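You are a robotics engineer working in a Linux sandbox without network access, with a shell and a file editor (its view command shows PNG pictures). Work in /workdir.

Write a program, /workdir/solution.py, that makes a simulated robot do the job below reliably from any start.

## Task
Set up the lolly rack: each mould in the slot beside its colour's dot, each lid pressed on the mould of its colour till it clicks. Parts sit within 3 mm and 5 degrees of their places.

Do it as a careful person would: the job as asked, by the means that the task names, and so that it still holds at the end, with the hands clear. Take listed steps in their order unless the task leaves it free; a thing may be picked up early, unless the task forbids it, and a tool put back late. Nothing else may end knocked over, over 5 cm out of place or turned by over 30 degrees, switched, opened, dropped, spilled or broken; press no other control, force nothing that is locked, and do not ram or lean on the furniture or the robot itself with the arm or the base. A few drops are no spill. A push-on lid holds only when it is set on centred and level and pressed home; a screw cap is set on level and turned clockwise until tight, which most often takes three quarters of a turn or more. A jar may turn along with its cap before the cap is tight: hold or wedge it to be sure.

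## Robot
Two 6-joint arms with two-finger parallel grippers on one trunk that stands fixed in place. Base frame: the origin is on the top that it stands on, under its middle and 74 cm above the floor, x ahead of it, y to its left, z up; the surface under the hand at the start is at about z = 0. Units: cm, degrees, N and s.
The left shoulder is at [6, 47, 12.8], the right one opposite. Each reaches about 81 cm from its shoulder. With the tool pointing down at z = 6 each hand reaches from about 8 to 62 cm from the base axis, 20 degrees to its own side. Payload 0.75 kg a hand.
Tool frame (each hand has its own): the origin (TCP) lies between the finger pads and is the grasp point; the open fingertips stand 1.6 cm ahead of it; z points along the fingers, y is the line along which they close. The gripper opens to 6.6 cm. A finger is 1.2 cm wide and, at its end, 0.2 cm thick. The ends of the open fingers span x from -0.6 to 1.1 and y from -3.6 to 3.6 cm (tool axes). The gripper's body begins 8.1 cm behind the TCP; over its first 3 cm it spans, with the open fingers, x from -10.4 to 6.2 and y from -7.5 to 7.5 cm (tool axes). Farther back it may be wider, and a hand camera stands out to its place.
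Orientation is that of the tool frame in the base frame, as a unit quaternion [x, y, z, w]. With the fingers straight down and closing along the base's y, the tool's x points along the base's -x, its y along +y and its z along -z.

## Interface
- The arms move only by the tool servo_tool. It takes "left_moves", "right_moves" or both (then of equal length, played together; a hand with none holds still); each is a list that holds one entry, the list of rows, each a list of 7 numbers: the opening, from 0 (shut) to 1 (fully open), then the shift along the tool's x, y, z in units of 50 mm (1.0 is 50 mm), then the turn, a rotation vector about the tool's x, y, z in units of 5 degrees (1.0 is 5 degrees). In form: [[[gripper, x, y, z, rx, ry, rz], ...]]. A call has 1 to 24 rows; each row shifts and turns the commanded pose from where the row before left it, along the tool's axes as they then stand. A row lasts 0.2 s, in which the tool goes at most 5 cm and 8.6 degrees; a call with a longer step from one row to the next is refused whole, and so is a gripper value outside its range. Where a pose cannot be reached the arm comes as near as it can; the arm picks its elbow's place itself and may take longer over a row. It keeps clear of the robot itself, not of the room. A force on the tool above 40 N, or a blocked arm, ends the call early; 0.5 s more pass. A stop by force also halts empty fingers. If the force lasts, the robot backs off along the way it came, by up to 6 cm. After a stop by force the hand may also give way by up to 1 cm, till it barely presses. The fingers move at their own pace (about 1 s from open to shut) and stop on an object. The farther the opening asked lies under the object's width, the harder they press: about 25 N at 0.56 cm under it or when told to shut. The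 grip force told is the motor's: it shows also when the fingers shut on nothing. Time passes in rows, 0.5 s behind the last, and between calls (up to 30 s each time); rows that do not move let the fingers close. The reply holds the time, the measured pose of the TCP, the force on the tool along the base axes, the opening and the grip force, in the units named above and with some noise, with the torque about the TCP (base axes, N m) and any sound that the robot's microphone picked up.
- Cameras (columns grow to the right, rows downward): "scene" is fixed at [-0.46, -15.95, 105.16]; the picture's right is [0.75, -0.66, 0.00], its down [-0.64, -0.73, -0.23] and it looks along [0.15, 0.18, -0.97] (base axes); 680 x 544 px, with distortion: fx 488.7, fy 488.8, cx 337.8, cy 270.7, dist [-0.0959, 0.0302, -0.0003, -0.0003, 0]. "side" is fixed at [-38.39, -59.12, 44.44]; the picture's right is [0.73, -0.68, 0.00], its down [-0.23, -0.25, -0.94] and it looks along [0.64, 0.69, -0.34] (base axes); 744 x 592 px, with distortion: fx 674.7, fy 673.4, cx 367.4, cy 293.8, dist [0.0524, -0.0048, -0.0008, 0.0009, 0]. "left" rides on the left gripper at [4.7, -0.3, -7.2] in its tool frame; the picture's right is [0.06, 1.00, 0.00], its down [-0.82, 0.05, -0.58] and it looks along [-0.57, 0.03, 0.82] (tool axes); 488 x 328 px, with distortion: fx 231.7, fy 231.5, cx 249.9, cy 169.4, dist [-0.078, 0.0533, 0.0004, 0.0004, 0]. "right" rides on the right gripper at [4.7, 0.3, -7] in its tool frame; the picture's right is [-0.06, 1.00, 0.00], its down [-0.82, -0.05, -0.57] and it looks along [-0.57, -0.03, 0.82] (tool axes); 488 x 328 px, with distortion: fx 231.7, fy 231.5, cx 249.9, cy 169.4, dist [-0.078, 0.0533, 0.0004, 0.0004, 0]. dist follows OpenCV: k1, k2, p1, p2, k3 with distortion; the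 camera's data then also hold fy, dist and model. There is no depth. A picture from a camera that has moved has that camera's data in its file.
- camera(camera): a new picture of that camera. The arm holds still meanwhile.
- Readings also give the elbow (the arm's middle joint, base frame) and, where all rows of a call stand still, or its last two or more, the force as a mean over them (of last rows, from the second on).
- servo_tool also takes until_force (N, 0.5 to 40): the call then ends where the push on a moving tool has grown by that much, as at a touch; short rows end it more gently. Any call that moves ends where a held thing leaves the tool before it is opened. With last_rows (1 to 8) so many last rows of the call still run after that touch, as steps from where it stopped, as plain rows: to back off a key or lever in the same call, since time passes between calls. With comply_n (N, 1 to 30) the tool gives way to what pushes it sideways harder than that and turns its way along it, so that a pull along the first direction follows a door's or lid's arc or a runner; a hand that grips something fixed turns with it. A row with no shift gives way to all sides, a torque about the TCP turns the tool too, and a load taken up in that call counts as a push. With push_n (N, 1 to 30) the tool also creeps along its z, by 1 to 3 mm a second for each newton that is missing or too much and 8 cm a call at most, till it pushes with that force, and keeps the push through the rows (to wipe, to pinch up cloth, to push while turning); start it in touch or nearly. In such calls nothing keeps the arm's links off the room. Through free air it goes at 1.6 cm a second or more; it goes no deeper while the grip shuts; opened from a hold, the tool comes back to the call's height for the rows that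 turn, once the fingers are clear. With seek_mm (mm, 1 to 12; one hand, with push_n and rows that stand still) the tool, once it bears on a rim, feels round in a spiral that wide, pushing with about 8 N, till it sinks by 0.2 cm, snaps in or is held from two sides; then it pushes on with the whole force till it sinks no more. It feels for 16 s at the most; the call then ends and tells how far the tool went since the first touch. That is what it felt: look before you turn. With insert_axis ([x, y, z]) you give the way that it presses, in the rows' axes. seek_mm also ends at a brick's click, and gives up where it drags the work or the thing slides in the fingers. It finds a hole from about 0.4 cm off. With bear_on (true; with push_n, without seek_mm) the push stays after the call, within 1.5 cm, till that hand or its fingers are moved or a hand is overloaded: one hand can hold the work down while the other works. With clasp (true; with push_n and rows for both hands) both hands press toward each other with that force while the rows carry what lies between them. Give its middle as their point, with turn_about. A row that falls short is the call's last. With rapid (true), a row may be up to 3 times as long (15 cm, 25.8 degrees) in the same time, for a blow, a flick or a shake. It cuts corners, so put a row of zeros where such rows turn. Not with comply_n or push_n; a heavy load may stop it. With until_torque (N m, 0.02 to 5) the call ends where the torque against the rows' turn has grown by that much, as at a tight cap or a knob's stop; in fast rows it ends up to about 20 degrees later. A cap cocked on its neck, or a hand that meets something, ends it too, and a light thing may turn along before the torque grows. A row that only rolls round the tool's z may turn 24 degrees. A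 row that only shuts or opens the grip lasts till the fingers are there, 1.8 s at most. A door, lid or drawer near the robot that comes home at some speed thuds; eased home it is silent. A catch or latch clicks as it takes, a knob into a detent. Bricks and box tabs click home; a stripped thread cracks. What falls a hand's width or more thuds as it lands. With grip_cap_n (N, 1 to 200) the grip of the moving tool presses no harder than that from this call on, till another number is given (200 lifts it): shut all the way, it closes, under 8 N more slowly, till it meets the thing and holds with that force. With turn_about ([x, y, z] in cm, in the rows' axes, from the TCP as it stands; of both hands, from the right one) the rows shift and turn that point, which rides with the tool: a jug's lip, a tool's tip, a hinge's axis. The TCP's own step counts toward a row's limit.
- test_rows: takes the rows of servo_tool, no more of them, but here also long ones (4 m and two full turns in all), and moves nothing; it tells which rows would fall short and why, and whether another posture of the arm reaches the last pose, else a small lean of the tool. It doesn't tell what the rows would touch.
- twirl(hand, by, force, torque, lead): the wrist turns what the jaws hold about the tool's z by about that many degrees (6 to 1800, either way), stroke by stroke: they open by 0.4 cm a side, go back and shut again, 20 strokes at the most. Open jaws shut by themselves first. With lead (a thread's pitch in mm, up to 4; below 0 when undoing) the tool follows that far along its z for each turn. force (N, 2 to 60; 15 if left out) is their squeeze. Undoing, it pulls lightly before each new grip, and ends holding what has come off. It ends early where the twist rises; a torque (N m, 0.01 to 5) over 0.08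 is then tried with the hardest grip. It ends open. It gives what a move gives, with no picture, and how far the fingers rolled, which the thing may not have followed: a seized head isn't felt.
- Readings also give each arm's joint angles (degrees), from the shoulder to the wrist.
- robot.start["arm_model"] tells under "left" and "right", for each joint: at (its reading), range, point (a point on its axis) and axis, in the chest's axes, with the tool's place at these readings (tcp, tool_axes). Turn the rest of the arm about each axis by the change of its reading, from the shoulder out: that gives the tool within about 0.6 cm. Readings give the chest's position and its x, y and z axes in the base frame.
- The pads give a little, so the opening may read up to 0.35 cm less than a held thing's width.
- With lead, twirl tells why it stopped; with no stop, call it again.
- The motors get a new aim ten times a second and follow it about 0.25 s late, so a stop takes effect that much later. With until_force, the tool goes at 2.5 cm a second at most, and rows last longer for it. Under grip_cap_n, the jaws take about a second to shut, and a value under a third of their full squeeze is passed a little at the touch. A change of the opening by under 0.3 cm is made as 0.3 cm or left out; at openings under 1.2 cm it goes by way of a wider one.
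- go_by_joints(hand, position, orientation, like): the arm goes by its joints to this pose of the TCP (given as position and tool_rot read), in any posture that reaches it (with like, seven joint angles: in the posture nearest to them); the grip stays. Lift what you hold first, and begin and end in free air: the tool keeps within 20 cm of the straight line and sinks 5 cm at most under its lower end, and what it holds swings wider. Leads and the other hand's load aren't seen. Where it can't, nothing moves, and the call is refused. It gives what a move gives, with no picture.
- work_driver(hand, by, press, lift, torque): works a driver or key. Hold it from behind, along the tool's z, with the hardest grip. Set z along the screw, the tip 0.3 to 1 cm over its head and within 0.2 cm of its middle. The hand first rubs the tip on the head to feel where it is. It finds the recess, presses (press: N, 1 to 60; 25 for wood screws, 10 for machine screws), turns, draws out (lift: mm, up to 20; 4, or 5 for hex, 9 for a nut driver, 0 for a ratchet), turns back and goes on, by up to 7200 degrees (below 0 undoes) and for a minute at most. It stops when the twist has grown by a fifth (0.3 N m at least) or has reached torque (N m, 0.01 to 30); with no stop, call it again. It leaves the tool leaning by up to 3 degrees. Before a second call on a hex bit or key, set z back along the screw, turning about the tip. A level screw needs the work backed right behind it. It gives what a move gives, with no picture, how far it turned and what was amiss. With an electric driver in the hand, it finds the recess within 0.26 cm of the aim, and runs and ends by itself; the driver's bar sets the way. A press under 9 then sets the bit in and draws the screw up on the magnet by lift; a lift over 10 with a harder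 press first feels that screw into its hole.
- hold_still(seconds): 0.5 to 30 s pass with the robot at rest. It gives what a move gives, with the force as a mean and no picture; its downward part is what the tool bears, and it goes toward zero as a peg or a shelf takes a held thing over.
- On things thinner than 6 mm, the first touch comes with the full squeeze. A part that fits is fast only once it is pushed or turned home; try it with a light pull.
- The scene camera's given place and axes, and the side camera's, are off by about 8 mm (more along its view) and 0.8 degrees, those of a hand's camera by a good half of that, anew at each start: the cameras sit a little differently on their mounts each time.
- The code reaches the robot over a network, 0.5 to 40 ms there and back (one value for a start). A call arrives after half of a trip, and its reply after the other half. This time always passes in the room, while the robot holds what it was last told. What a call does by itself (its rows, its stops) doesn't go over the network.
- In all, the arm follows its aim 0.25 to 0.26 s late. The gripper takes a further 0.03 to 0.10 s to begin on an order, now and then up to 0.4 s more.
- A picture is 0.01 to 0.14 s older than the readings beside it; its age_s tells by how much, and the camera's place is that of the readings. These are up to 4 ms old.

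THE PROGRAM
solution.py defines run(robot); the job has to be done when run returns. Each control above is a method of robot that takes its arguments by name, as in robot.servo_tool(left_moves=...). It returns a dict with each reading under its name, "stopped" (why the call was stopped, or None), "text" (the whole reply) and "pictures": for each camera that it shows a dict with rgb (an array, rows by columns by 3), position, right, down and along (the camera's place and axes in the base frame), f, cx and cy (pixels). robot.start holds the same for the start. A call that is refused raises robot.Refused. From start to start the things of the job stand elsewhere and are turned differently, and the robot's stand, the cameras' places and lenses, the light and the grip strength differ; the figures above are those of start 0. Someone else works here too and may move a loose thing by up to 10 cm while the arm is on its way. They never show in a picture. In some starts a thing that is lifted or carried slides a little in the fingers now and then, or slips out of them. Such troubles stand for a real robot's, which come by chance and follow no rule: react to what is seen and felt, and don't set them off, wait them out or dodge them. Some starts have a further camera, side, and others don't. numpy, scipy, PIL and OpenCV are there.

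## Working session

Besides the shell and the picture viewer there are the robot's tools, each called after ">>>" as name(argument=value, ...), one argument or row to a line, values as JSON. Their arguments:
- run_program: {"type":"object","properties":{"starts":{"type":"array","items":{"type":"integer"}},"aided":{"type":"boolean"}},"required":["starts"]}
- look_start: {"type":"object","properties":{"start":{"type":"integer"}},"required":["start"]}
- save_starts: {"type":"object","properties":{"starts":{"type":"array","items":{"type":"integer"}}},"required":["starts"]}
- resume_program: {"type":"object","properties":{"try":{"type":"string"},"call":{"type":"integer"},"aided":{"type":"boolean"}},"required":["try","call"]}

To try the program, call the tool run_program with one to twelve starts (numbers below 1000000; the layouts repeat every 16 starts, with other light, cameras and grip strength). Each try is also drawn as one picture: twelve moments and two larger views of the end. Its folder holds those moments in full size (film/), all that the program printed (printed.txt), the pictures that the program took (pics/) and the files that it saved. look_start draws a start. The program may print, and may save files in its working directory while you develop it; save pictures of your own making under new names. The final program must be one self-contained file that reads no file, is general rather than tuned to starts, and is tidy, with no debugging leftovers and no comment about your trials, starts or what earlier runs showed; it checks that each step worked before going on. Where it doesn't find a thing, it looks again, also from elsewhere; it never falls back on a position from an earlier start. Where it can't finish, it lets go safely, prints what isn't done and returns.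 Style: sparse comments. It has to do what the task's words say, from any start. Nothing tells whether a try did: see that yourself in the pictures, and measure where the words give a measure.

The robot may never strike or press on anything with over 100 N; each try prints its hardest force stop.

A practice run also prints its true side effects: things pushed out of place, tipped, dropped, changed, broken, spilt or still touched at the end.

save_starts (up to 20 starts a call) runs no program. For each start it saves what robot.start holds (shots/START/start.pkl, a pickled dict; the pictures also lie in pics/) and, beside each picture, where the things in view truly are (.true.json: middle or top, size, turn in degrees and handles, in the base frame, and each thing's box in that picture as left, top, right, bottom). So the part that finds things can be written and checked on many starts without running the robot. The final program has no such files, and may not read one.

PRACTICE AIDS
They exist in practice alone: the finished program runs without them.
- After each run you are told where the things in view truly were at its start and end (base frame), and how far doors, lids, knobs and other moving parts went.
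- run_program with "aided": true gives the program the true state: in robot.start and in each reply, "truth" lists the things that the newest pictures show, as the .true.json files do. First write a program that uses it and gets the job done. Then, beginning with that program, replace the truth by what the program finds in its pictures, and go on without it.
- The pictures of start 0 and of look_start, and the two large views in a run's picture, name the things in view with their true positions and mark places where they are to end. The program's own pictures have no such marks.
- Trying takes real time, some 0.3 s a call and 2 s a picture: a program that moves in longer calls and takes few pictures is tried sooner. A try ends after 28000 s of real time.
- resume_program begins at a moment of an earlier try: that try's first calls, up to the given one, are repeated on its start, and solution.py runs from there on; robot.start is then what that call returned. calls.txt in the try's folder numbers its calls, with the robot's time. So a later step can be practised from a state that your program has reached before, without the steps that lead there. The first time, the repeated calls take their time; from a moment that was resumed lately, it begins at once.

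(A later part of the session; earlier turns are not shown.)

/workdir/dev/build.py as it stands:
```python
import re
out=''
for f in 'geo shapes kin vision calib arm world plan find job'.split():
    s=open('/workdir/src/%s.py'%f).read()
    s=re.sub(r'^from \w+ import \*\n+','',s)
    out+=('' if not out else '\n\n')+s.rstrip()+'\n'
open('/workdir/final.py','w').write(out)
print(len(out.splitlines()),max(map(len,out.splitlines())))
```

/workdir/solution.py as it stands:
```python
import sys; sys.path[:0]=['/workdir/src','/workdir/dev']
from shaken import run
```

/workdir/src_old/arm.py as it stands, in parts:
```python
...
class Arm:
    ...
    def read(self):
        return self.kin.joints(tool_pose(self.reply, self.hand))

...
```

```bash
cd /workdir && python3 dev/build.py && cp final.py solution.py && wc final.py && python3 -c "import ast,sys; ast.parse(open('solution.py').read()); print('ok')" && sed -n 1,520p solution.py
```

```text
1990 141
  1990  12834 101744 final.py
ok
"""Sets up the lolly rack: each mould in the slot by its colour's dot, then each lid pressed onto its mould."""

import heapq
import itertools
import math

import cv2
import numpy as np
from scipy.spatial.transform import Rotation

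X, Y, Z = np.eye(3)
HANDS = ("left", "right")
OTHER = {"left": "right", "right": "left"}


class Trouble(Exception):
    """A step did not work out."""


# Poses are 4 x 4 matrices in cm; small changes are six numbers: a shift and a rotation vector.

def norm(v):
    return np.linalg.norm(v, axis=-1)


def unit(v):
    v = np.asarray(v, float)
    return v / np.maximum(norm(v), 1e-12)[..., None]


def rot(vec):
    return cv2.Rodrigues(np.asarray(vec, float).reshape(3, 1))[0]


def rotvec(R):
    return Rotation.from_matrix(R).as_rotvec()


def turn(axis, degrees):
    return rot(unit(axis) * math.radians(degrees))


def between(a, b):
    return np.degrees(np.arccos(np.clip((unit(a) * unit(b)).sum(-1), -1, 1)))


def pose(R=np.eye(3), p=(0, 0, 0)):
    T = np.zeros(np.broadcast_shapes(np.shape(R)[:-2], np.shape(p)[:-1]) + (4, 4))
    T[..., :3, :3], T[..., :3, 3], T[..., 3, 3] = R, p, 1
    return T


def inv(T):
    return pose(T[:3, :3].T, -T[:3, :3].T @ T[:3, 3])


def apply(T, pts):
    return np.asarray(pts, float) @ T[:3, :3].T + T[:3, 3]


def shifted(T, v):
    return pose(T[..., :3, :3], T[..., :3, 3] + v)


def backed(T, distance):
    return shifted(T, -distance * T[..., :3, 2])


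def nudged(T, d):
    """T shifted by d[:3] and turned about its own origin by d[3:], both in the outer frame."""
    return pose(rot(d[3:]) @ T[:3, :3], T[:3, 3] + d[:3])


def offset(A, B):
    """The d with nudged(A, d) == B."""
    return np.concatenate([B[:3, 3] - A[:3, 3], rotvec(B[:3, :3] @ A[:3, :3].T)])


def gap(A, B):
    """Distance in cm and angle in degrees between poses."""
    cosine = ((A[..., :3, :3] * B[..., :3, :3]).sum((-1, -2)) - 1) / 2
    return norm(A[..., :3, 3] - B[..., :3, 3]), np.degrees(np.arccos(np.clip(cosine, -1, 1)))


def line(A, B, count):
    """So many poses from A, which is left out, to B."""
    d = offset(A, B)
    return np.array([nudged(A, d * (i + 1) / count) for i in range(count)])


def flat(x, y, yaw, z=0.0):
    return pose(turn(Z, yaw), (x, y, z))


def yaw_of(T):
    return math.degrees(math.atan2(T[1, 0], T[0, 0]))


def spread(shift, degrees, R=np.eye(3), lever=np.zeros(3)):
    """Covariance of a pose from its deviations along and about the axes R; the lever leads from the pivot to it."""
    both = np.block([[R, np.cross(R.T, lever).T], [0 * R, R]])
    sigma = np.concatenate([np.broadcast_to(shift, 3), np.radians(np.broadcast_to(degrees, 3))])
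    return both @ np.diag(sigma ** 2) @ both.T


def ramp(v, low, high):
    return np.clip((v - low) / (high - low), 0, 1)


def pointing(p, yaw, tilt=0.0, lean=0.0):
    """A tool pose with the fingers down, tipped toward the camera's heading (yaw) and leaned sideways."""
    return pose(turn(Z, yaw) @ turn(Y, -tilt) @ np.diag([-1.0, 1, -1]) @ turn(X, lean), p)


# A box is a pose whose last row holds its half sizes.

def box(x, y, z):
    low, high = np.array([x, y, z], float).T
    B = pose(p=(low + high) / 2)
    B[3, :3] = (high - low) / 2
    return B


def placed(T, boxes):
    T, boxes = np.asarray(T)[..., None, :, :], np.asarray(boxes)
    out = np.empty(T.shape[:-3] + boxes.shape)
    out[..., :3, :], out[..., 3, :] = T[..., :3, :3] @ boxes[:, :3], boxes[:, 3]
    out[..., :3, 3] += T[..., :3, 3]
    return out


def corners(B):
    return apply(B, np.array(list(itertools.product((-1, 1), repeat=3))) * B[3, :3])


def bottom(boxes):
    return (boxes[..., 2, 3] - (np.abs(boxes[..., 2, :3]) * boxes[..., 3, :3]).sum(-1)).min(-1)


def separation(a, b):
    """Lower bounds on the distances between paired boxes, below zero where they overlap."""
    u, v = a[:, :3, :3].transpose(0, 2, 1), b[:, :3, :3].transpose(0, 2, 1)
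    axes = np.concatenate([u, v, unit(np.cross(u[:, :, None], v[:, None]).reshape(-1, 9, 3) + 1e-6)], 1)
    apart = np.abs(axes @ (a[:, :3, 3:] - b[:, :3, 3:]))
    for c in (a, b):
        apart -= np.abs(axes @ c[:, :3, :3]) @ c[:, 3, :3, None]
    return apart.max((1, 2))


def clearance(A, B, most=4.0):
    """The least distance of each set of boxes in A from the boxes B, up to the given most."""
    each = A.reshape(-1, 4, 4)
    local = each[:, :3, 3] @ B[:, :3, :3] - B[:, None, :3, 3] @ B[:, :3, :3]
    j, i = np.nonzero(norm(np.maximum(np.abs(local) - B[:, None, 3, :3], 0)) - norm(each[:, 3, :3]) < most)
    least = np.full(len(each), float(most))
    np.minimum.at(least, i, separation(each[i], B[j]))
    return least.reshape(A.shape[:-2]).min(-1)


def hidden(eye, pts, boxes):
    """Whether a box stands between the eye and each point."""
    start = (eye - boxes[:, None, :3, 3]) @ boxes[:, :3, :3]
    way = (pts - eye) @ boxes[:, :3, :3] + 1e-9
    t0, t1 = (-boxes[:, None, 3, :3] - start) / way, (boxes[:, None, 3, :3] - start) / way
    near, far = np.minimum(t0, t1).max(-1), np.maximum(t0, t1).min(-1)
    return ((near < far) & (near > 0) & (near < 1 - 0.3 / norm(pts - eye))).any(0)


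# Shapes. A mould's origin is the middle of its mouth and a lid's the middle of its plate's underside,
# so the two coincide once the lid is home. The rack's and the holder's origin is the middle of the top.

COLOURS = ("blue", "green", "yellow", "red")
RACK_TOP, HOLDER_TOP = 8.2, 6.8
MOULD_HEIGHT, COLLAR, PLUG, STICK_END, HANDLE_END = 8.8, 1.2, 0.6, 6.1, 4.8
QUADRANTS = ((1, 1), (-1, 1), (-1, -1), (1, -1))
SLOT, SLOT_HALF, DOT, DOT_RADIUS = (4.5, 3.0), (2.35, 1.25), (8.63, 3.0), 0.91
HALF_TURN = flat(0, 0, 180)
WIDEST, PAD = 6.6, 0.3


def ring(hx, hy, z, radius=0.0):
    """Corners of a rounded rectangle, counter-clockwise."""
    steps = np.radians([0, 30, 60, 90] if radius else [0])
    return np.array([(sx * (hx - radius) + radius * math.cos(k * math.pi / 2 + a),
                      sy * (hy - radius) + radius * math.sin(k * math.pi / 2 + a), z)
                     for k, (sx, sy) in enumerate(QUADRANTS) for a in steps])


class Shape:
    """Convex pieces for the outline, creases within it, boxes for clearance, and points spread through them."""

    def __init__(self, name, pieces, creases=()):
        self.name, self.creases = name, creases
        self.pieces = [np.vstack(rings) for rings in pieces]
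        self.boxes = np.array([box(*zip(p.min(0), p.max(0))) for p in self.pieces])
        self.vertices = np.vstack(self.pieces)
        self.middle = (self.vertices.min(0) + self.vertices.max(0)) / 2
        grids = [itertools.product(*(np.linspace(-0.7 * h, 0.7 * h, min(7, 1 + round(2 * h))) for h in B[3, :3]))
                 for B in self.boxes]
        self.points = np.vstack([apply(B, list(grid)) for B, grid in zip(self.boxes, grids)])

    def at(self, T):
        return [apply(T, p) for p in self.pieces]

    def squeezed(self, share):
        return Shape(self.name, [[p * (share, 1, 1)] for p in self.pieces], [c * (share, 1, 1) for c in self.creases])

    def apart(self, A, B):
        """How far the shape moves between two poses, at most; a half turn about its axis changes nothing."""
        return min(norm(apply(A, self.vertices) - apply(T, self.vertices)).max() for T in (B, B @ HALF_TURN))


MOULD = Shape("mould", [[ring(2.7, 1.38, 0, 0.65), ring(2.7, 1.38, -COLLAR, 0.65)],
                        [ring(2.3, 1.17, -COLLAR, 0.5), ring(2.05, 1.1, -MOULD_HEIGHT, 0.5)]],
              [ring(2.14, 1.09, 0, 0.5), ring(2.0, 0.97, -8.5, 0.3)])
LID = Shape("lid", [[ring(1.0, 0.58, 0.37, 0.28), ring(1.0, 0.58, 4.47, 0.28), ring(0.67, 0.3, HANDLE_END)],
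                    [ring(0.56, 0.15, -PLUG), ring(0.56, 0.15, -5.75), ring(0.26, 0.15, -STICK_END)],
                    [ring(2.87, 1.6, 0, 0.6), ring(2.87, 1.6, 0.48, 0.6)],
                    [ring(1.98, 0.88, 0), ring(1.98, 0.88, -PLUG)]],
            [ring(2.77, 1.57, 0.48, 0.65)])
RACK = Shape("rack", [[ring(10.5, 6.5, 0), ring(10.5, 6.5, -RACK_TOP)]])
HOLDER = Shape("holder", [[ring(11.8, 4, 0), ring(11.8, 4, -HOLDER_TOP)]])

# The leaflet's origin is the middle of its foot, with x pointing to its back.
BOARD = pose(turn(Y, 35))
PAGE = apply(BOARD, [(0, 21, 0), (0, 21, 29.7), (0, -21, 29.7), (0, -21, 0)])
LEAFLET = Shape("leaflet", [[ring(9.6, 21, 0) + 9.6 * X, ring(0.3, 21, 26.5) + 18.9 * X]])
LEAFLET.boxes = np.vstack([placed(BOARD, [box((0, 3), (-21, 21), (0, 32.4))]), [box((9.5, 19.3), (-21, 21), (0, 13))]])

TABLE = np.array([box((-40, 110), (-150, 150), (-30, 0))])
TRUNK = np.array([box((-5.5, 5.5), (-5.5, 5.5), (0, 5)), box((-25, 4), (-4, 4), (5, 12)),
                  box((-25, 2), (-3, 3), (12, 52)), box((-25, 6), (-11, 11), (52, 75))])
ARM_BASE = np.vstack([placed(flat(0, 0, yaw), [box((-10, 10), (-4.2, 4.2), (0, 1.8))]) for yaw in (0, 45, 90, 135)]
                     + [placed(flat(0, 0, yaw), [box((-6, 6), (-3.5, 3.5), (0, 9))]) for yaw in (0, 60, 120)]
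                     + [[box((-4.5, 4.5), (-4.5, 4.5), (9, 18)), box((-22, -6), (-5, 5), (0, 6))]])
UPPER_ARM, FOREARM = np.array([box((-4, 4), (-3.5, 3.5), (6, 35))]), np.array([box((-5, 5), (-3.5, 3.5), (-4, 27))])
PALM = np.array([box((-2.5, 2.5), (-7.5, 7.5), (-10, -7.3)), box((2.5, 6.2), (-1.2, 1.2), (-9.4, -7.1)),
                 box((-11.7, -3), (-2.5, 2.5), (-13.9, -9.3)), box((-3.6, 3.6), (-3.6, 3.6), (-23.5, -10))])
FINGER = np.array([box((-0.35, 1.0), (0, 0.45), (0.9, 1.6)), box((-0.7, 1.15), (0.05, 0.8), (0.1, 0.9)),
                   box((-1.1, 1.4), (0.15, 1.25), (-1.0, 0.1)), box((-1.65, 1.7), (0.25, 1.85), (-2.5, -1.0)),
                   box((-2.3, 2.1), (0.4, 2.5), (-4.0, -2.5)), box((-2.6, 3.15), (0.5, 2.7), (-7.3, -4.0))])


def gripper(width):
    """The boxes of a hand in its tool frame, the fingers first."""
    finger = placed(pose(p=Y * width / 2), FINGER)
    return np.vstack([finger, placed(np.diag([1.0, -1, 1, 1]), finger), PALM])


class Grasp:
    """A way to hold a part: by its head (collar, handle) or tail (body, stick), with the fingers closing
    in a direction about its axis, and the tool pitched from that axis. T is the tool in the part's frame."""

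    def __init__(self, shape, head, yaw, pitch):
        self.head, self.pitch, self.across = head, pitch, yaw % 180 == 90
        height = {MOULD: (-5.5, -0.6), LID: (-3.9, 2.6)}[shape][head]
        ahead = 0.9 if shape is LID and head and abs(pitch) > 45 else 0.7 if shape is MOULD and head else 0.4
        self.T = pointing(height * Z, yaw, pitch) @ pose(p=(-PAD, 0, -ahead))
        taper = 0.95 if shape is MOULD and not head else 1
        self.width = 2 * taper * shape.boxes[0 if head else 1][3, 0 if self.across else 1]
        self.least = 0.94 * self.width - 0.45  # part and pads give
        self.opening = min(WIDEST, max(self.width + 1.4, 2.0))
        self.way_in = np.array([backed(self.T, distance) for distance in (0, 1.5, 3.5)])
        self.sweep = placed(self.way_in, gripper(self.opening))
        others = np.delete(shape.boxes, 0 if head else 1, 0)
        self.fits = min(clearance(placed(self.T, gripper(self.width)), others), clearance(self.sweep, shape.boxes).min()) > 0.2


HEAD_PITCHES = (0, 7, 14, 21, 28, 36, 45, 60, 75, 90, 105)
TAIL_PITCHES = (60, 75, 90, 105, 120, 140, 160, 180)
GRASPS = {shape: [g for head, pitches in ((True, HEAD_PITCHES), (False, TAIL_PITCHES)) for yaw in (0, 90, 180, 270)
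                  for pitch in sorted({*pitches, *(-p for p in pitches if p < 180)})
                  if (g := Grasp(shape, head, yaw, pitch)).fits] for shape in (MOULD, LID)}


def resting(shape, R, floor=0.0):
    return pose(R, Z * (floor - (shape.vertices @ R[2]).min()))


# The poses in which a part may come to rest, but for place and heading; each with its support and likelihood.
RESTS = {MOULD: [(resting(MOULD, np.eye(3)), None, 1.0), (pose(p=Z * (RACK_TOP + COLLAR)), RACK, 1.0),
                 (resting(MOULD, turn(X, 180)), None, 0.85), (resting(MOULD, np.eye(3), RACK_TOP), RACK, 0.85),
                 (resting(MOULD, np.eye(3), HOLDER_TOP), HOLDER, 0.75)]
         + [(resting(MOULD, R, floor), support, likelihood) for R in (turn(X, 87.3), turn(Y, 85.1))
            for floor, support, likelihood in ((0, None, 0.9), (RACK_TOP, RACK, 0.9), (HOLDER_TOP, HOLDER, 0.75))],
         LID: [(resting(LID, turn(X, 103)), None, 1.0), (pose(p=Z * (HOLDER_TOP + PLUG)), HOLDER, 1.0),
               (pose(p=Z * (RACK_TOP + COLLAR)), RACK, 0.95), (resting(LID, turn(X, 103), RACK_TOP), RACK, 0.85),
               (resting(LID, turn(X, 103), HOLDER_TOP), HOLDER, 0.85)]
         + [(resting(LID, R), None, 0.85) for R in (turn(X, 76.5), turn(Y, 114), turn(Y, 67.5))]}


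def tool_pose(reply, hand):
    return pose(Rotation.from_quat(reply[hand + "_tool_rot"]).as_matrix(), reply[hand + "_position"])


class Kinematics:
    """A six-joint arm with a spherical wrist. Joints, in degrees: heading, upper arm from the upright,
    elbow, forearm roll, wrist bend, tool spin. Only elbow-up postures with a bent wrist are used."""

    def __init__(self, start, hand):
        model, chest = start["arm_model"][hand], pose(np.array(start["chest axes"]).T, start["chest position"])
        at, limits = np.array(model["at"]), np.array(model["range"])
        points = apply(chest, model["point"])
        self.shoulder, elbow, wrist = points[1], points[3], points[5]
        self.upper, self.fore = norm(elbow - self.shoulder), norm(wrist - elbow)
        self.hand = norm(apply(chest, model["tcp"]) - wrist)
        out = np.cross(chest[:3, :3] @ model["axis"][1], Z)
        upper, fore = (math.degrees(math.atan2(v @ out, v[2])) for v in (elbow - self.shoulder, wrist - elbow))
        self.limits = np.array([(-135, 135), limits[1] + upper - at[1], (8, limits[3][1] + fore - upper - at[3]),
                                (-140, 140), (14, limits[5][1]), limits[6]], float)
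        self.base = placed(pose(p=self.shoulder * (1, 1, 0)), ARM_BASE)

    @staticmethod
    def link(heading, lean):
        """The axes of a link: under it, to its side and along it."""
        out = np.cos(heading) * X + np.sin(heading) * Y
        return (out * np.cos(lean) - Z * np.sin(lean), np.cos(heading) * Y - np.sin(heading) * X,
                out * np.sin(lean) + Z * np.cos(lean))

    def frames(self, q):
        """The poses of the upper arm, the forearm and the tool, and the axis of the wrist's bend."""
        heading, upper, bow, roll, bend, spin = np.moveaxis(np.radians(q), -1, 0)[..., None]
        first = pose(np.stack(self.link(heading, upper), -1), self.shoulder)
        under, side, along = self.link(heading, upper + bow)
        elbow = self.shoulder + self.upper * first[..., :3, 2]
        pin = side * np.cos(roll) - under * np.sin(roll)
        toward = under * np.cos(roll) + side * np.sin(roll)
        z = along * np.cos(bend) + toward * np.sin(bend)
        across = toward * np.cos(bend) - along * np.sin(bend)
        axes = np.stack([across * np.cos(spin) + pin * np.sin(spin), pin * np.cos(spin) - across * np.sin(spin), z], -1)
        return (first, pose(np.stack([under, side, along], -1), elbow),
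                pose(axes, elbow + self.fore * along + self.hand * z), pin)

    def forward(self, q):
        return self.frames(q)[2]

    def levers(self, q, point, force):
        """The torque about each joint of a force at a point of the tool."""
        first, second, T, pin = self.frames(q)
        wrist = T[:3, 3] - self.hand * T[:3, 2]
        origins = np.array([self.shoulder, self.shoulder, second[:3, 3], wrist, wrist, wrist])
        axes = np.array([Z, first[:3, 1], first[:3, 1], second[:3, 2], pin, T[:3, 2]])
        return (np.cross(apply(T, point) - origins, force) * axes).sum(1)

    def load(self, q):
        """The lever of the hand's weight about each joint, in units of 40 cm."""
        return self.levers(q, -8 * Z, -Z) / 40

    def joints(self, T):
        """The posture for a tool pose, whatever the limits; stretched out where the pose is too far."""
        z = T[..., :3, 2]
        w = T[..., :3, 3] - self.hand * z - self.shoulder
        d = np.clip(norm(w), 1.0, self.upper + self.fore - 1e-6)
        heading, slope = np.arctan2(w[..., 1], w[..., 0]), np.arctan2(norm(w[..., :2]), w[..., 2])
        upper = slope - np.arccos((self.upper ** 2 + d * d - self.fore ** 2) / (2 * self.upper * d))
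        fore = slope + np.arccos((self.fore ** 2 + d * d - self.upper ** 2) / (2 * self.fore * d))
        under, side, along = self.link(heading[..., None], fore[..., None])
        roll = np.arctan2((z * side).sum(-1), (z * under).sum(-1))
        pin = side * np.cos(roll)[..., None] - under * np.sin(roll)[..., None]
        spin = np.arctan2((pin * T[..., :3, 0]).sum(-1), (pin * T[..., :3, 1]).sum(-1))
        return np.degrees(np.stack([heading, upper, fore - upper, roll, np.radians(between(z, along)), spin], -1))

    def room(self, q):
        """Degrees left to the nearest limit; a wrist that nears the shoulder's axis counts as one."""
        out = self.upper * np.sin(np.radians(q[..., 1])) + self.fore * np.sin(np.radians(q[..., 1] + q[..., 2]))
        return np.minimum(np.minimum(q - self.limits[:, 0], self.limits[:, 1] - q).min(-1), 3 * (out - 6))

    def strain(self, T):
        """A cost for poses near the limits or the end of the reach, infinite for those too near."""
        q = self.joints(T)
        room = self.room(q)
        cost = 2 * ramp(room, 22, 6) ** 2 + 3 * ramp(q[..., 2], 48, 16) ** 2 + (q[..., 3] / 120) ** 2 + (q[..., 5] / 220) ** 2
        return np.where(room > 6, cost, np.inf)


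# Pictures and the fitting of shapes to them.

TINTS = {"red": (0, 11, 17, 0.30, 0.50), "yellow": (47, 9, 13, 0.36, 0.56), "green": (132, 24, 36, 0.18, 0.36),
         "blue": (222, 14, 24, 0.25, 0.45), "wood": (27, 8, 12, 0.2, 0.32)}


def sample(image, uv, outside=None):
    uv = np.asarray(uv, np.float32)
    border = {"borderMode": cv2.BORDER_REPLICATE} if outside is None else {"borderValue": outside}
    if uv.ndim == 2:
        return sample(image, uv[None], outside)[0] if len(uv) else np.zeros(0)
    return cv2.remap(image, uv[..., 0], uv[..., 1], cv2.INTER_LINEAR, **border)


def fill(mask, outlines, grow=0):
    """Paints the convex hulls of sets of pixels."""
    for uv in outlines:
        hull = cv2.convexHull(np.rint(np.clip(uv, -3000, 3000) * 4).astype(np.int32))
        cv2.fillConvexPoly(mask, hull, 1, shift=2)
        if grow:
            cv2.polylines(mask, [hull], True, 1, 2 * grow, shift=2)
    return mask


class View:
    """A white-balanced picture with its camera's lens and pose, and the boxes that may block the sight."""

    def __init__(self, name, data):
        self.name = name
        rgb = np.asarray(data["rgb"])[:, :, :3].astype(np.float32)
        self.size = np.array(rgb.shape[1::-1])
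        some = rgb[::4, ::4].reshape(-1, 3)
        grey = some[(some.max(1) > 45) & (some.max(1) < 245) & (np.ptp(some, axis=1) < 0.3 * some.max(1))]
        if len(grey) > 200:
            rgb /= np.median(grey / grey.mean(1, keepdims=True), axis=0) ** np.float32(0.7)
        self.rgb = rgb
        self.hue, self.saturation, self.value = cv2.split(cv2.cvtColor(cv2.GaussianBlur(rgb, (0, 0), 0.6), cv2.COLOR_RGB2HSV))
        self.light, self.white = np.log(self.value + 5), np.log(rgb.min(2) + 60)
        self.tints = {}
        self.f = np.array([data["f"], data.get("fy", data["f"])], float)
        self.c = np.array([data["cx"], data["cy"]], float)
        self.dist = np.array(data.get("dist", np.zeros(5)), float)
        u, _, vt = np.linalg.svd(np.array([data["right"], data["down"], data["along"]], float).T)
        self.T = self.given = pose(u @ vt, data["position"])
        self.blockers, self.glare = TABLE, False

    @property
    def eye(self):
        return self.T[:3, 3]

    def tint(self, colour, faint=False):
        """How surely each pixel has that colour, from 0 to 1; with faint, a pale sheen of it counts too."""
        if colour not in self.tints:
            hue, near, far, pale, full = TINTS[colour]
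            alike = ramp(np.abs((self.hue - hue + 180) % 360 - 180), far, near)
            sure = alike * ramp(self.saturation, pale, full) * ramp(self.saturation * self.value, 6, 13)
            self.tints[colour] = sure, 0.6 * sure + 0.4 * alike * ramp(self.saturation * self.value / (self.value + 15), 0.02, 0.16)
        return self.tints[colour][faint]

    def local(self, pts):
        return (pts - self.eye) @ self.T[:3, :3]

    def scale(self, point):
        """Pixels per cm there."""
        return self.f[0] / max(self.local(point)[2], 3)

    def project(self, pts):
        cam = self.local(pts)
        n = cam[..., :2] / np.maximum(cam[..., 2:], 0.3)
        x, y = n[..., 0], n[..., 1]
        k1, k2, p1, p2, k3 = self.dist
        r2 = np.minimum(x * x + y * y, 1.9)
        bent = n * (1 + r2 * (k1 + r2 * (k2 + r2 * k3)))[..., None]
        bent[..., 0] += 2 * p1 * x * y + p2 * (r2 + 2 * x * x)
        bent[..., 1] += 2 * p2 * x * y + p1 * (r2 + 2 * y * y)
        return bent * self.f + self.c

    def ray(self, uv):
        K = np.array([[self.f[0], 0, self.c[0]], [0, self.f[1], self.c[1]], [0, 0, 1]])
        return unit(self.T[:3, :3] @ np.append(cv2.undistortPoints(np.array([[uv]], float), K, self.dist), 1))

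    def on_plane(self, uv, z):
        d = self.ray(uv)
        return self.eye + d * (z - self.eye[2]) / min(d[2], -1e-3)

    def within(self, uv, border=3):
        return ((uv > border) & (uv < self.size - 1 - border)).all(-1)

    def shows(self, pts):
        return self.within(self.project(pts)) & (self.local(pts)[:, 2] > 1) & ~hidden(self.eye, pts, self.blockers)

    def mask(self, pieces, grow=0):
        ahead = [p for p in pieces if self.local(p)[:, 2].max() > 0.5]
        return fill(np.zeros(self.size[::-1], np.uint8), [self.project(p) for p in ahead], grow) > 0


def along_loop(view, loop, spacing):
    """Points along a closed line in space, their pixels and outward normals in the picture."""
    uv = view.project(loop)
    step = np.roll(uv, -1, 0) - uv
    length = np.minimum(norm(step), 600) + 1e-9
    ends = np.cumsum(length)
    s = np.arange(spacing / 2, ends[-1], spacing)
    i = np.searchsorted(ends, s)
    t = 1 - (ends[i] - s) / length[i]
    far = np.maximum(view.local(loop)[:, 2], 0.3)
    t = t * far[i] / (t * far[i] + (1 - t) * np.roll(far, -1)[i])
    pts = loop[i] + t[:, None] * (np.roll(loop, -1, 0) - loop)[i]
    sense = np.sign(np.sum(uv[:, 0] * step[:, 1] - uv[:, 1] * step[:, 0]))
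    return pts, view.project(pts), sense * unit(step[i, ::-1] * (1, -1))


def inside(polygon, uv):
    edge, to = np.roll(polygon, -1, 0) - polygon, uv[:, None] - polygon
    side = edge[:, 0] * to[..., 1] - edge[:, 1] * to[..., 0]
    return (side >= 0).all(1) | (side <= 0).all(1)


def hull_of(view, piece):
    return piece[cv2.convexHull(view.project(piece).astype(np.float32), returnPoints=False)[:, 0]]


def outline(view, pieces, spacing):
    """Points on the silhouette of a union of convex pieces."""
    loops = [hull_of(view, p) for p in pieces]
    hulls = [view.project(loop) for loop in loops]
    found = []
    for k, loop in enumerate(loops):
        pts, uv, normals = along_loop(view, loop, spacing)
        keep = np.ones(len(pts), bool)
        for hull in hulls[:k] + hulls[k + 1:]:
            keep &= ~inside(hull, uv + 2 * normals)
        found.append((pts[keep], uv[keep], normals[keep]))
    return [np.vstack(column) for column in zip(*found)]


def find_edges(view, image, pts, uv, normals, reach, least):
    """Looks along each normal for where the image falls. Gives the points that have such an edge, the normals,
    the edges' distances in pixels, their weights, and how many points were looked at."""
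    keep = view.shows(pts) & view.within(uv, reach / 2 + 3)
    pts, uv, normals = pts[keep], uv[keep], normals[keep]
    if not len(pts):
        return pts, normals, np.zeros(0), np.zeros(0), 0
    t = np.arange(-reach - 3, reach + 3.1, 0.5)
    across = uv[:, None] + t[None, :, None] * normals[:, None]
```

```bash
cd /workdir && sed -n 520,1000p solution.py
```

```text
    across = uv[:, None] + t[None, :, None] * normals[:, None]
    total = np.cumsum(sample(image, across), axis=1)
    k = np.arange(6, len(t) - 6)
    fall = (total[:, k - 1] - total[:, k - 5] - total[:, k + 4] + total[:, k]) / 4
    best = np.argmax(fall * (1 - 0.35 * np.abs(t[k]) / reach), axis=1)
    rows = np.arange(len(pts))
    strength, best = fall[rows, best], best + 6
    near = sample(view.rgb, across)[rows[:, None], best[:, None] + np.arange(-5, 6)]
    change = near[:, 0] + near[:, 1] - near[:, -1] - near[:, -2]
    slope = np.maximum(np.einsum("ijk,ik->ij", near[:, :-2] - near[:, 2:], change), 0) ** 2
    distance = t[best] + slope @ np.arange(-2, 2.1, 0.5) / (slope.sum(1) + 1e-6)
    good = strength > least
    return pts[good], normals[good], distance[good], np.minimum(strength[good] / (2.5 * least), 1), len(pts)


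def rack_lines(view, T):
    """The rack top's edges with the normals pointing away from the white."""
    spacing = np.clip(0.5 * view.scale(T[:3, 3]), 2.5, 6)
    pts, uv, normals = along_loop(view, apply(T, ring(10.5, 6.5, 0)), spacing)
    side = ((view.project(pts - RACK_TOP * T[:3, 2]) - uv) * normals).sum(1)
    keep = (side < 0) | (side > 12)  # a side wall seen as a thin strip blurs the edge
    found = [(pts[keep], uv[keep], normals[keep])]
    for sx, sy in QUADRANTS:
        for loop, (x, y), share in ((ring(*SLOT_HALF, 0), SLOT, 1.0), (ring(DOT_RADIUS, DOT_RADIUS, 0, DOT_RADIUS), DOT, 0.5)):
            pts, uv, normals = along_loop(view, apply(T, loop + (sx * x, sy * y, 0)), spacing * share)
            found.append((pts, uv, -normals))
    pts, uv, normals = (np.vstack(column) for column in zip(*found))
    keep = ~hidden(view.eye, pts + 0.5 * unit(pts - view.eye), view.blockers)  # also what a collar only just covers
    return pts[keep], uv[keep], normals[keep]


def creases(view, shape, T, spacing, reach):
    """The lines within a part seen from above, with the normals pointing to their dark side."""
    rim, *floor = (apply(T, crease) for crease in shape.creases)
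    pts, uv, normals = along_loop(view, rim, spacing)
    if floor:
        inner, at, way = along_loop(view, floor[0], spacing)
        keep, also, way = slice(None), inside(view.project(rim), at + (reach + 2) * way), -way
    else:
        handle = hull_of(view, shape.at(T)[0])
        inner, at, way = along_loop(view, handle, spacing / 1.5)
        keep = ~inside(view.project(handle), uv)
        also = inside(view.project(rim), at + (reach + 2) * way) & ((inner - T[:3, 3]) @ T[:3, 2] < 1.2)
    return [np.vstack([a[keep], b[also]]) for a, b in ((pts, inner), (uv, at), (-normals, way))]


def edges_of(view, shape, colour, T, reach):
    if shape is RACK:
        return find_edges(view, view.white, *rack_lines(view, T), reach, 0.05)
    if shape is LEAFLET:
        return find_edges(view, view.white, *along_loop(view, apply(T, PAGE), 6), reach, 0.15)
    spacing = np.clip((0.6 if shape is HOLDER else 0.25) * view.scale(T[:3, 3]), 2, 8 if shape is HOLDER else 5)
    pts, uv, normals = outline(view, shape.at(T), spacing)
    if shape is HOLDER or spacing < 2.5 or between(T[:3, 2], view.eye - T[:3, 3]) > 60:
        return find_edges(view, view.tint(colour, reach <= 5), pts, uv, normals, reach, 0.1)
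    # Sides seen at a grazing angle mirror what lies beyond them.
    height = (pts - T[:3, 3]) @ T[:3, 2] - shape.creases[0][0, 2]
    keep = (height > -0.05) | (between(T[:3, 2], view.eye - pts) > 28) | ((height < -2) & (not view.glare))
    found = [find_edges(view, view.tint(colour, reach <= 5), pts[keep], uv[keep], normals[keep], reach, 0.1)]
    if reach <= 8:
        least = 0.1 if shape.name == "mould" else 0.06
        found.append(find_edges(view, view.light, *creases(view, shape, T, spacing, reach), reach, least))
    return [np.concatenate(column) for column in list(zip(*found))[:4]] + [sum(f[4] for f in found)]


class Fit:
    """Moves the pose T till the edges of its shape lie on those in the pictures. Holds the pose, what the
    pictures alone tell about it, and how many of its edges were found."""

    def __init__(self, views, shape, colour, T, prior, reaches=(10, 7, 5, 3, 2, 2), expected=None):
        expected, pull = T if expected is None else expected, np.linalg.inv(prior)
        for reach in reaches:
            rows, misses, weights, looked = [], [], [], 0
            for view in views:
                pts, normals, distance, weight, count = edges_of(view, shape, colour, T, reach)
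                uv = view.project(pts)
                slope = np.stack([((view.project(pts + 0.01 * e) - uv) * normals).sum(1) / 0.01 for e in (X, Y, Z)], 1)
                rows.append(np.hstack([slope, np.cross(pts - T[:3, 3], slope)]))
                misses.append(distance)
                weights.append(weight * min(1.0, 40 / max(len(pts), 1)))
                looked += count
            J, miss, weight = np.vstack(rows), np.concatenate(misses), np.concatenate(weights)
            step, back = np.zeros(6), offset(T, expected)
            for scale in (reach, reach / 2, reach / 4, reach / 4):
                w = weight / (1 + ((miss - J @ step) / scale) ** 2) / 0.5 ** 2
                self.information = J.T @ (J * w[:, None])
                step = np.linalg.solve(self.information + pull, J.T @ (w * miss) + pull @ back)
            T = nudged(T, step)
        self.T, self.matched = T, int((np.abs(miss - J @ step) < 1.0).sum())
        self.looked, self.share = looked, self.matched / max(looked, 1)


def slid(view, shape, colour, T, most):
    """T moved across the view, by up to so many cm, to where its lines best meet edges."""
    if shape is RACK:
        (pts, uv, normals), image, cap = rack_lines(view, T), view.white, 0.4
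    else:
        (pts, uv, normals), image, cap = outline(view, shape.at(T), 3.0), view.tint(colour), 1.0
    scale = view.scale(T[:3, 3])
    pixels = min(most * scale, 70)
    stride = max(1.5, pixels / 14)
    steps = np.arange(-pixels, pixels + 0.1, stride)
    shifts = np.stack(np.meshgrid(steps, steps), -1).reshape(-1, 2)
    keep = np.flatnonzero(view.shows(pts))
    keep = keep[::1 + len(keep) // 160]
    if len(keep) < 8:
        return T
    at, n = uv[keep] + shifts[:, None], normals[keep] * max(2.0, stride)
    score = (np.clip(sample(image, at - n) - sample(image, at + n), -cap / 2, cap) * view.within(at)).sum(1)
    return shifted(T, view.T[:3, :2] @ shifts[np.argmax(score * (1 - 0.15 * norm(shifts) / pixels))] / scale)


def reaches(view, T, within):
    """How far to look for edges in the rounds of a fit, in pixels, when the pose is known to within so many cm."""
    first = np.clip(within * view.scale(T[:3, 3]), 3, 16)
    return [int(r) for r in np.geomspace(first, 2, 6).round()]


class Calibration:
    """A Kalman filter over what the readings leave out: each arm's joint offsets and sag, each camera's
    mount, and the place of the rack, which serves as the target."""

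    JOINTS = np.radians([0.6, 1.0, 1.2, 2.2, 2.5, 2.2, 1.0, 1.0, 0.8])
    MOUNT = np.r_[[0.3] * 3, np.radians([0.3] * 3)]
    SCENE = np.r_[0.6, 0.6, 1.0, np.radians([0.6] * 3)]
    FIRST = {"left": 0, "right": 15, "scene": 30}
    TARGET = slice(36, 39)

    def __init__(self, start):
        self.arms = {h: Kinematics(start, h) for h in HANDS}
        self.mounts = {h: inv(tool_pose(start, h)) @ View(h, start["pictures"][h]).given for h in HANDS}
        self.x = np.zeros(39)
        self.P = np.diag(np.r_[self.JOINTS, self.MOUNT, self.JOINTS, self.MOUNT, self.SCENE, 1, 1, 1] ** 2)

    def rack(self, x=None):
        x, y, yaw = (self.x if x is None else x)[self.TARGET]
        return flat(x, y, math.degrees(yaw), RACK_TOP)

    def set_rack(self, T, within):
        self.x[self.TARGET] = T[0, 3], T[1, 3], math.radians(yaw_of(T))
        self.P[self.TARGET, :] = self.P[:, self.TARGET] = 0
        self.P[self.TARGET, self.TARGET] = np.diag([within, within, within / 15]) ** 2

    def let_rack_drift(self, by):
        self.P[self.TARGET, self.TARGET] += np.diag([by, by, by / 10]) ** 2

    def slack(self, hand, q, x):
        """True less read joint angles."""
        own = x[self.FIRST[hand]:][:9]
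        return np.degrees(own[:6] + self.arms[hand].load(q) * (0, own[6], own[7], own[8], own[8], 0))

    def true(self, hand, read, x=None):
        q = self.arms[hand].joints(read)
        return self.arms[hand].forward(q + self.slack(hand, q, self.x if x is None else x))

    def reading(self, hand, q):
        """The joint readings at which the arm truly has the posture q."""
        return q - self.slack(hand, q, self.x)

    def mount(self, hand, x=None):
        return nudged(self.mounts[hand], (self.x if x is None else x)[self.FIRST[hand] + 9:][:6])

    def camera(self, view, x=None):
        x = self.x if x is None else x
        if view.name == "scene":
            return nudged(view.given, x[30:36])
        return self.true(view.name, view.given @ inv(self.mounts[view.name]), x) @ self.mount(view.name, x)

    def expect(self, view):
        """Where the rack should appear in the view, the slopes of that pose, and its covariance."""
        def predict(x):
            return view.T @ inv(self.camera(view, x)) @ self.rack(x)
        H, now, first = np.zeros((6, len(self.x))), predict(self.x), self.FIRST[view.name]
        for i in [*range(first, first + (6 if view.name == "scene" else 15)), 36, 37, 38]:
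            H[:, i] = offset(now, predict(self.x + 1e-4 * np.eye(len(self.x))[i])) / 1e-4
        return now, H, H @ self.P @ H.T

    def see_rack(self, view, found):
        """Takes in a fit of the rack, unless it is too far from what is believed."""
        expected, H, S = self.expect(view)
        S = S + np.linalg.inv(found.information + np.linalg.inv(spread(5, 20))) + spread(0.1, 0.2)
        miss = offset(expected, found.T)
        if miss @ np.linalg.solve(S, miss) > 30:
            return False
        K = self.P @ H.T @ np.linalg.inv(S)
        self.x, self.P = self.x + K @ miss, self.P - K @ S @ K.T
        return True


class Link:
    """Calls the robot and keeps its latest readings."""

    def __init__(self, robot):
        self.robot, self.skew = robot, {h: np.eye(4) for h in HANDS}
        self.note(robot.start)

    def note(self, reply):
        self.reply, self.tools = reply, {h: tool_pose(reply, h) @ self.skew[h] for h in HANDS}

    def agree(self, hand, tool):
        """Makes the readings of a tool's pose agree with the one that goes with a picture."""
        self.skew[hand] = inv(tool_pose(self.reply, hand)) @ tool
        self.note(self.reply)

    def call(self, name, **arguments):
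        try:
            reply = getattr(self.robot, name)(**arguments)
        except self.robot.Refused as refusal:
            raise Trouble("%s was refused: %s" % (name, refusal)) from None
        if name != "camera":
            self.note(reply)
        return reply


class Arm:
    """Moves one arm in terms of its true posture, making up for the sag and the friction of its joints."""

    GIVE = np.array([0.15, 0.17, 0.15, 0.45, 0.48, 0.5]) / 100  # degrees for each N cm on a joint
    SCATTER = np.array([0.05, 0.16, 0.12, 0.07, 0.07, 0.07])  # degrees by which a nudged joint misses

    def __init__(self, link, calibration, hand):
        self.link, self.calibration, self.hand = link, calibration, hand
        self.kin = calibration.arms[hand]
        self.command, self.synced = link.tools[hand], False
        self.opening = self.width
        self.part = self.grasp = self.grip = None
        self.heard, self.calibrated = "", False
        # For each joint, command less reading = lag . (direction, direction * load, load, 1).
        self.lag = np.array([(0.2, 0, 0, 0), (0.5, 0.55, -1.1, 0), (0.35, 0.15, -0.4, 0),
                             (0.25, 0, 0, 0), (0.33, 0, 0, 0), (0.35, 0, 0, 0)], float)
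        self.doubt = np.array([np.diag([0.15, s, 2 * s, 0.15]) ** 2 for s in (0.01, 0.2, 0.15, 0.2, 0.2, 0.01)])

    @property
    def reply(self):
        return self.link.reply

    @property
    def width(self):
        return self.reply[self.hand + "_grip_width"]

    @property
    def fingers(self):
        """The hand's boxes; pads that give make the opening read less than it is."""
        return gripper(max(self.width, self.grasp.width - 0.1) if self.part else self.width)

    @property
    def force(self):
        return np.array(self.reply.get(self.hand + "_mean force", self.reply[self.hand + "_ft_force"]))

    @property
    def clicked(self):
        return "snap" in self.heard or "click" in self.heard

    @property
    def T(self):
        return self.calibration.true(self.hand, self.link.tools[self.hand])

    @property
    def q(self):
        return self.kin.joints(self.T)

    def terms(self, q, direction):
        load = self.kin.load(q)
        return np.stack([direction, direction * np.abs(load), load, np.ones(6)], 1)

    def aim(self, q, direction=np.zeros(6), more=0.0):
        """The commanded pose that brings the arm to the true posture q, its joints turning in these directions."""
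        q = self.calibration.reading(self.hand, q)
        return self.kin.forward(q + (self.lag * self.terms(q, direction)).sum(1) + more)

    def learn(self, command, direction, moved):
        read = self.kin.joints(self.link.tools[self.hand])
        terms, seen = self.terms(read, direction), self.kin.joints(command) - read
        for j in np.flatnonzero(moved & (np.abs(seen) < 4)):
            gain = self.doubt[j] @ terms[j] / (terms[j] @ self.doubt[j] @ terms[j] + 0.2 ** 2)
            self.lag[j] += gain * (seen[j] - self.lag[j] @ terms[j])
            self.doubt[j] -= 0.9 * np.outer(gain, terms[j] @ self.doubt[j])

    def play(self, poses):
        """Sends commanded poses as rows."""
        steps = [self.command]
        for T in poses:
            far, turned = gap(steps[-1], T)
            steps += list(line(steps[-1], T, max(1, math.ceil(max(far / 4.8, turned / 8.3)))))
        for first in range(1, len(steps), 24):
            rows = []
            for T in steps[first:first + 24]:
                step = inv(self.command) @ T
                rows.append([min(1.0, max(0.0, self.opening / WIDEST)), *map(float, step[:3, 3] / 5),
                             *map(float, np.degrees(rotvec(step[:3, :3])) / 5)])
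                self.command = T
            self.link.call("servo_tool", **{self.hand + "_moves": [rows]})
            self.heard += "".join(row for row in self.reply["text"].splitlines() if row.startswith("heard"))
            if self.reply["stopped"]:
                self.command, self.synced = self.aim(self.q), False
                raise Trouble("the %s arm was stopped: %s" % (self.hand, self.reply["stopped"]))

    def sync(self):
        """An absolute move to where the hand is, after which the robot's own command is known again."""
        T = self.aim(self.q)
        try:
            self.link.call("go_by_joints", hand=self.hand, position=T[:3, 3].tolist(), like=self.reply[self.hand + "_joint angles"],
                           orientation=Rotation.from_matrix(T[:3, :3]).as_quat().tolist())
        except Trouble:
            return
        self.command, self.synced = T, not self.reply["stopped"]

    def follow(self, path, pace=3.5, halt=True):
        """Goes through true postures, straight in the joints between them, by at most pace cm a row."""
        points, directions, last = [], [], self.q
        for q in path:
            far, turned = gap(self.kin.forward(last), self.kin.forward(q))
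            count = max(1, math.ceil(max(far / pace, turned / (2 * pace), np.abs(q - last).max() / (2 * pace + 1))))
            rest = halt and q is not path[-1]
            points += [last + (q - last) * (i + 1) / count for i in range(count)] + [q] * rest
            directions += [np.clip((q - last) / count / 0.12, -1, 1)] * (count + rest)
            last = q
        commands = [self.aim(q, d) for q, d in zip(points, directions)]
        self.play(commands + [commands[-1], commands[-1], self.aim(last)])
        if self.synced and len(points) > 4:
            steady = np.abs(np.sum(directions[-4:], 0)) > 3.9
            self.learn(commands[-1], directions[-1], steady & (np.abs(points[-1] - points[-5]) > 1.5))

    def within_reach(self, T, point):
        """T, leaned about that point of the tool by no more than the joints' limits call for."""
        turns = [angle * turn(Z, heading)[0] for angle in np.radians(np.arange(0, 25, 1.5)) for heading in range(0, 360, 30)]
        axes = Rotation.from_rotvec(turns).as_matrix() @ T[:3, :3]
        poses = pose(axes, apply(T, point) - axes @ point)
        return next(iter(poses[self.kin.room(self.kin.joints(poses)) > 3]), T)

    def straight(self, T, pace=1.0, point=np.zeros(3)):
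        T = self.within_reach(T, point)
        far, turned = gap(self.T, T)
        path = self.kin.joints(line(self.T, T, max(1, math.ceil(max(far / pace, turned / (3 * pace))))))
        if self.kin.room(path).min() < -1 or np.abs(np.diff([self.q, *path], axis=0)).max() > 40:
            raise Trouble("the %s arm cannot go straight there" % self.hand)
        self.follow(list(path), 2 * pace, halt=False)

    def settle(self, T, within, point=np.zeros(3), along=Z):
        """Nudges as few joints as will do till that point of the tool is where T puts it.
        A miss along the given direction counts less."""
        T = self.within_reach(T, point)
        tip, weights, more = pose(p=point), np.eye(6) / math.radians(12 * within), np.zeros((3, 6))
        weights[:3, :3] = (np.eye(3) - 0.75 * np.outer(along, along)) / within
        for _ in range(7):
            q, now = self.q, self.T @ tip
            miss = weights @ offset(now, T @ tip)
            slopes = weights @ np.array([offset(now, self.kin.forward(q + 0.1 * e) @ tip) / 0.1 for e in np.eye(6)]).T
            risk = (norm(slopes.T) * self.SCATTER) ** 2 / 2
            steps = [np.linalg.lstsq(slopes * used, miss, rcond=None)[0] * used for used in itertools.product((0, 1), repeat=6)]
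            step = min(steps, key=lambda s: norm(slopes @ s - miss) ** 2 + risk @ (s != 0) + 0.3 * s @ s)
            if norm(miss) < 1 or not step.any():
                return
            way = np.sign(step).astype(int)
            pulse = self.aim(q + step, way, more[way, range(6)])
            self.play([pulse, pulse, pulse, self.aim(q + step)])
            more[way, range(6)] += np.clip(0.8 * (q + step - self.q), -0.4, 0.4) * np.abs(way)

    def lean(self, T, point, newtons):
        """Holds the tool at T while that point of it pushes down with about this force."""
        q = self.kin.joints(T)
        bent = self.GIVE * self.kin.levers(q, point, -newtons * Z)
        self.play([self.aim(q, more=bent)] * 4)

    def set_jaws(self, opening):
        if abs(opening - self.opening) > 0.15:
            self.opening = opening
            self.play([self.command])
        return self.width

    def hold(self, part, grip):
        """Notes that the part sits at this pose in the tool frame, and which grasp is nearest to that."""
        def unlike(grasp):
            far, turned = gap(grasp.T, inv(grip))
            return far + turned / 10
        self.part, self.grip, self.grasp, part.arm = part, grip, min(GRASPS[part.shape], key=unlike), self

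    def let_go(self):
        if self.part.arm is self:
            self.part.arm = None
        self.part = self.grasp = self.grip = None


class Thing:
    def __init__(self, shape, colour=None):
        self.shape, self.colour = shape, colour
        self.T = self.arm = None
        self.home = self.clicked = False
        self.setbacks = self.unseen = 0
        self.failed = []  # holds with which picking it up went wrong
        self.awkward = []  # holds that could not be taken over, or had to be changed again before the fit
        self.missed = []  # holds with which it did not go home
        self.drift = np.zeros(3)  # how it strayed on its way down to the slot
        self.margin = 0.12  # the room that the hand's roomy boxes have to keep at its pick and its fit

    def __str__(self):
        return "%s %s" % (self.colour, self.shape.name)

    @property
    def middle(self):
        return apply(self.T, self.shape.middle)

    @property
    def looks(self):
        """The shape as it appears; gripped across its head, a part gives."""
        if self.arm and self.arm.grasp.across and self.arm.grasp.head:
            return self.shape.squeezed(np.clip((self.arm.width + 0.12) / self.arm.grasp.width, 0.8, 1))
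        return self.shape

    @property
    def boxes(self):
        return placed(self.T, self.shape.boxes)


class World:
    """Where the arms and the things are believed to be."""

    def __init__(self, robot):
        self.link, self.calibration = Link(robot), Calibration(robot.start)
        self.arms = {h: Arm(self.link, self.calibration, h) for h in HANDS}
        self.rack, self.holder, self.leaflet = Thing(RACK), Thing(HOLDER, "wood"), Thing(LEAFLET)
        self.moulds, self.lids = ({c: Thing(shape, c) for c in COLOURS} for shape in (MOULD, LID))
        self.parts = [*self.moulds.values(), *self.lids.values()]
        self.dots = {}

    def seat(self, colour, rack=None):
        sx, sy = self.dots[colour]
        return (self.rack.T if rack is None else rack) @ pose(p=(sx * SLOT[0], sy * SLOT[1], COLLAR))

    def twin(self, part):
        return (self.lids if part.shape is MOULD else self.moulds)[part.colour]

    def things(self):
        """All whose place is known; what is held or home moves with its hand or the rack."""
        for part in self.parts:
            if part.arm:
                part.T = part.arm.T @ part.arm.grip
            elif part.home:
                part.T = self.seat(part.colour)
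        return [t for t in (self.rack, self.holder, self.leaflet, *self.parts) if t.T is not None]

    def hand_boxes(self, arm, without=()):
        """The boxes of a hand and its load, in the tool frame."""
        if arm.part and arm.part not in without:
            return np.vstack([arm.fingers, placed(arm.grip, arm.part.shape.boxes)])
        return arm.fingers

    def arm_boxes(self, arm, q, hand):
        upper, fore, tool, _ = arm.kin.frames(q)
        return np.concatenate([placed(upper, UPPER_ARM), placed(fore, FOREARM), placed(tool, hand)], -3)

    def boxes(self, without=(), arms=()):
        """What stands about, and these arms as they are now."""
        return np.vstack([TABLE, TRUNK, *(t.boxes for t in self.things() if t not in without and not t.arm),
                          *(self.arm_boxes(arm, arm.q, self.hand_boxes(arm, without)) for arm in arms)])

    def gauge(self, arm, hand, around, most=4.0):
        """A function that tells how far the arm, with these boxes for its hand, keeps clear in given postures."""
        bases = np.vstack([a.kin.base for a in self.arms.values()])

        def free(q):
            boxes = self.arm_boxes(arm, q, hand)
            least = np.minimum(clearance(boxes, around, most), clearance(boxes[..., 2:, :, :], bases, most))
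            camera = boxes[..., 2 + 2 * len(FINGER) + 2, :, :].reshape(-1, 4, 4)
            own = [separation(camera, boxes[..., k, :, :].reshape(-1, 4, 4)).reshape(least.shape) for k in (0, 1)]
            return np.minimum(least, 2 * np.minimum(*own))
        return free


LEVERS = np.radians([55, 60, 45, 20, 28, 12])  # about how far the hand goes for a degree of each joint
HOVER = {MOULD: MOULD_HEIGHT - COLLAR + 1.4, LID: STICK_END + 1.2}
HANDOVER, SET_DOWN = 3.0, 3.2
FREE_FALL = 1.2  # how far a mould may be left to slide into its slot
TIGHTEST = -0.35  # the least margin to which a part's is cut


def likeness(arm, grasp, holds):
    return sum(1 / (1 + gap(grasp.T, g.T)[1] / 30) for a, g in holds if a is arm)


class Planner:
```

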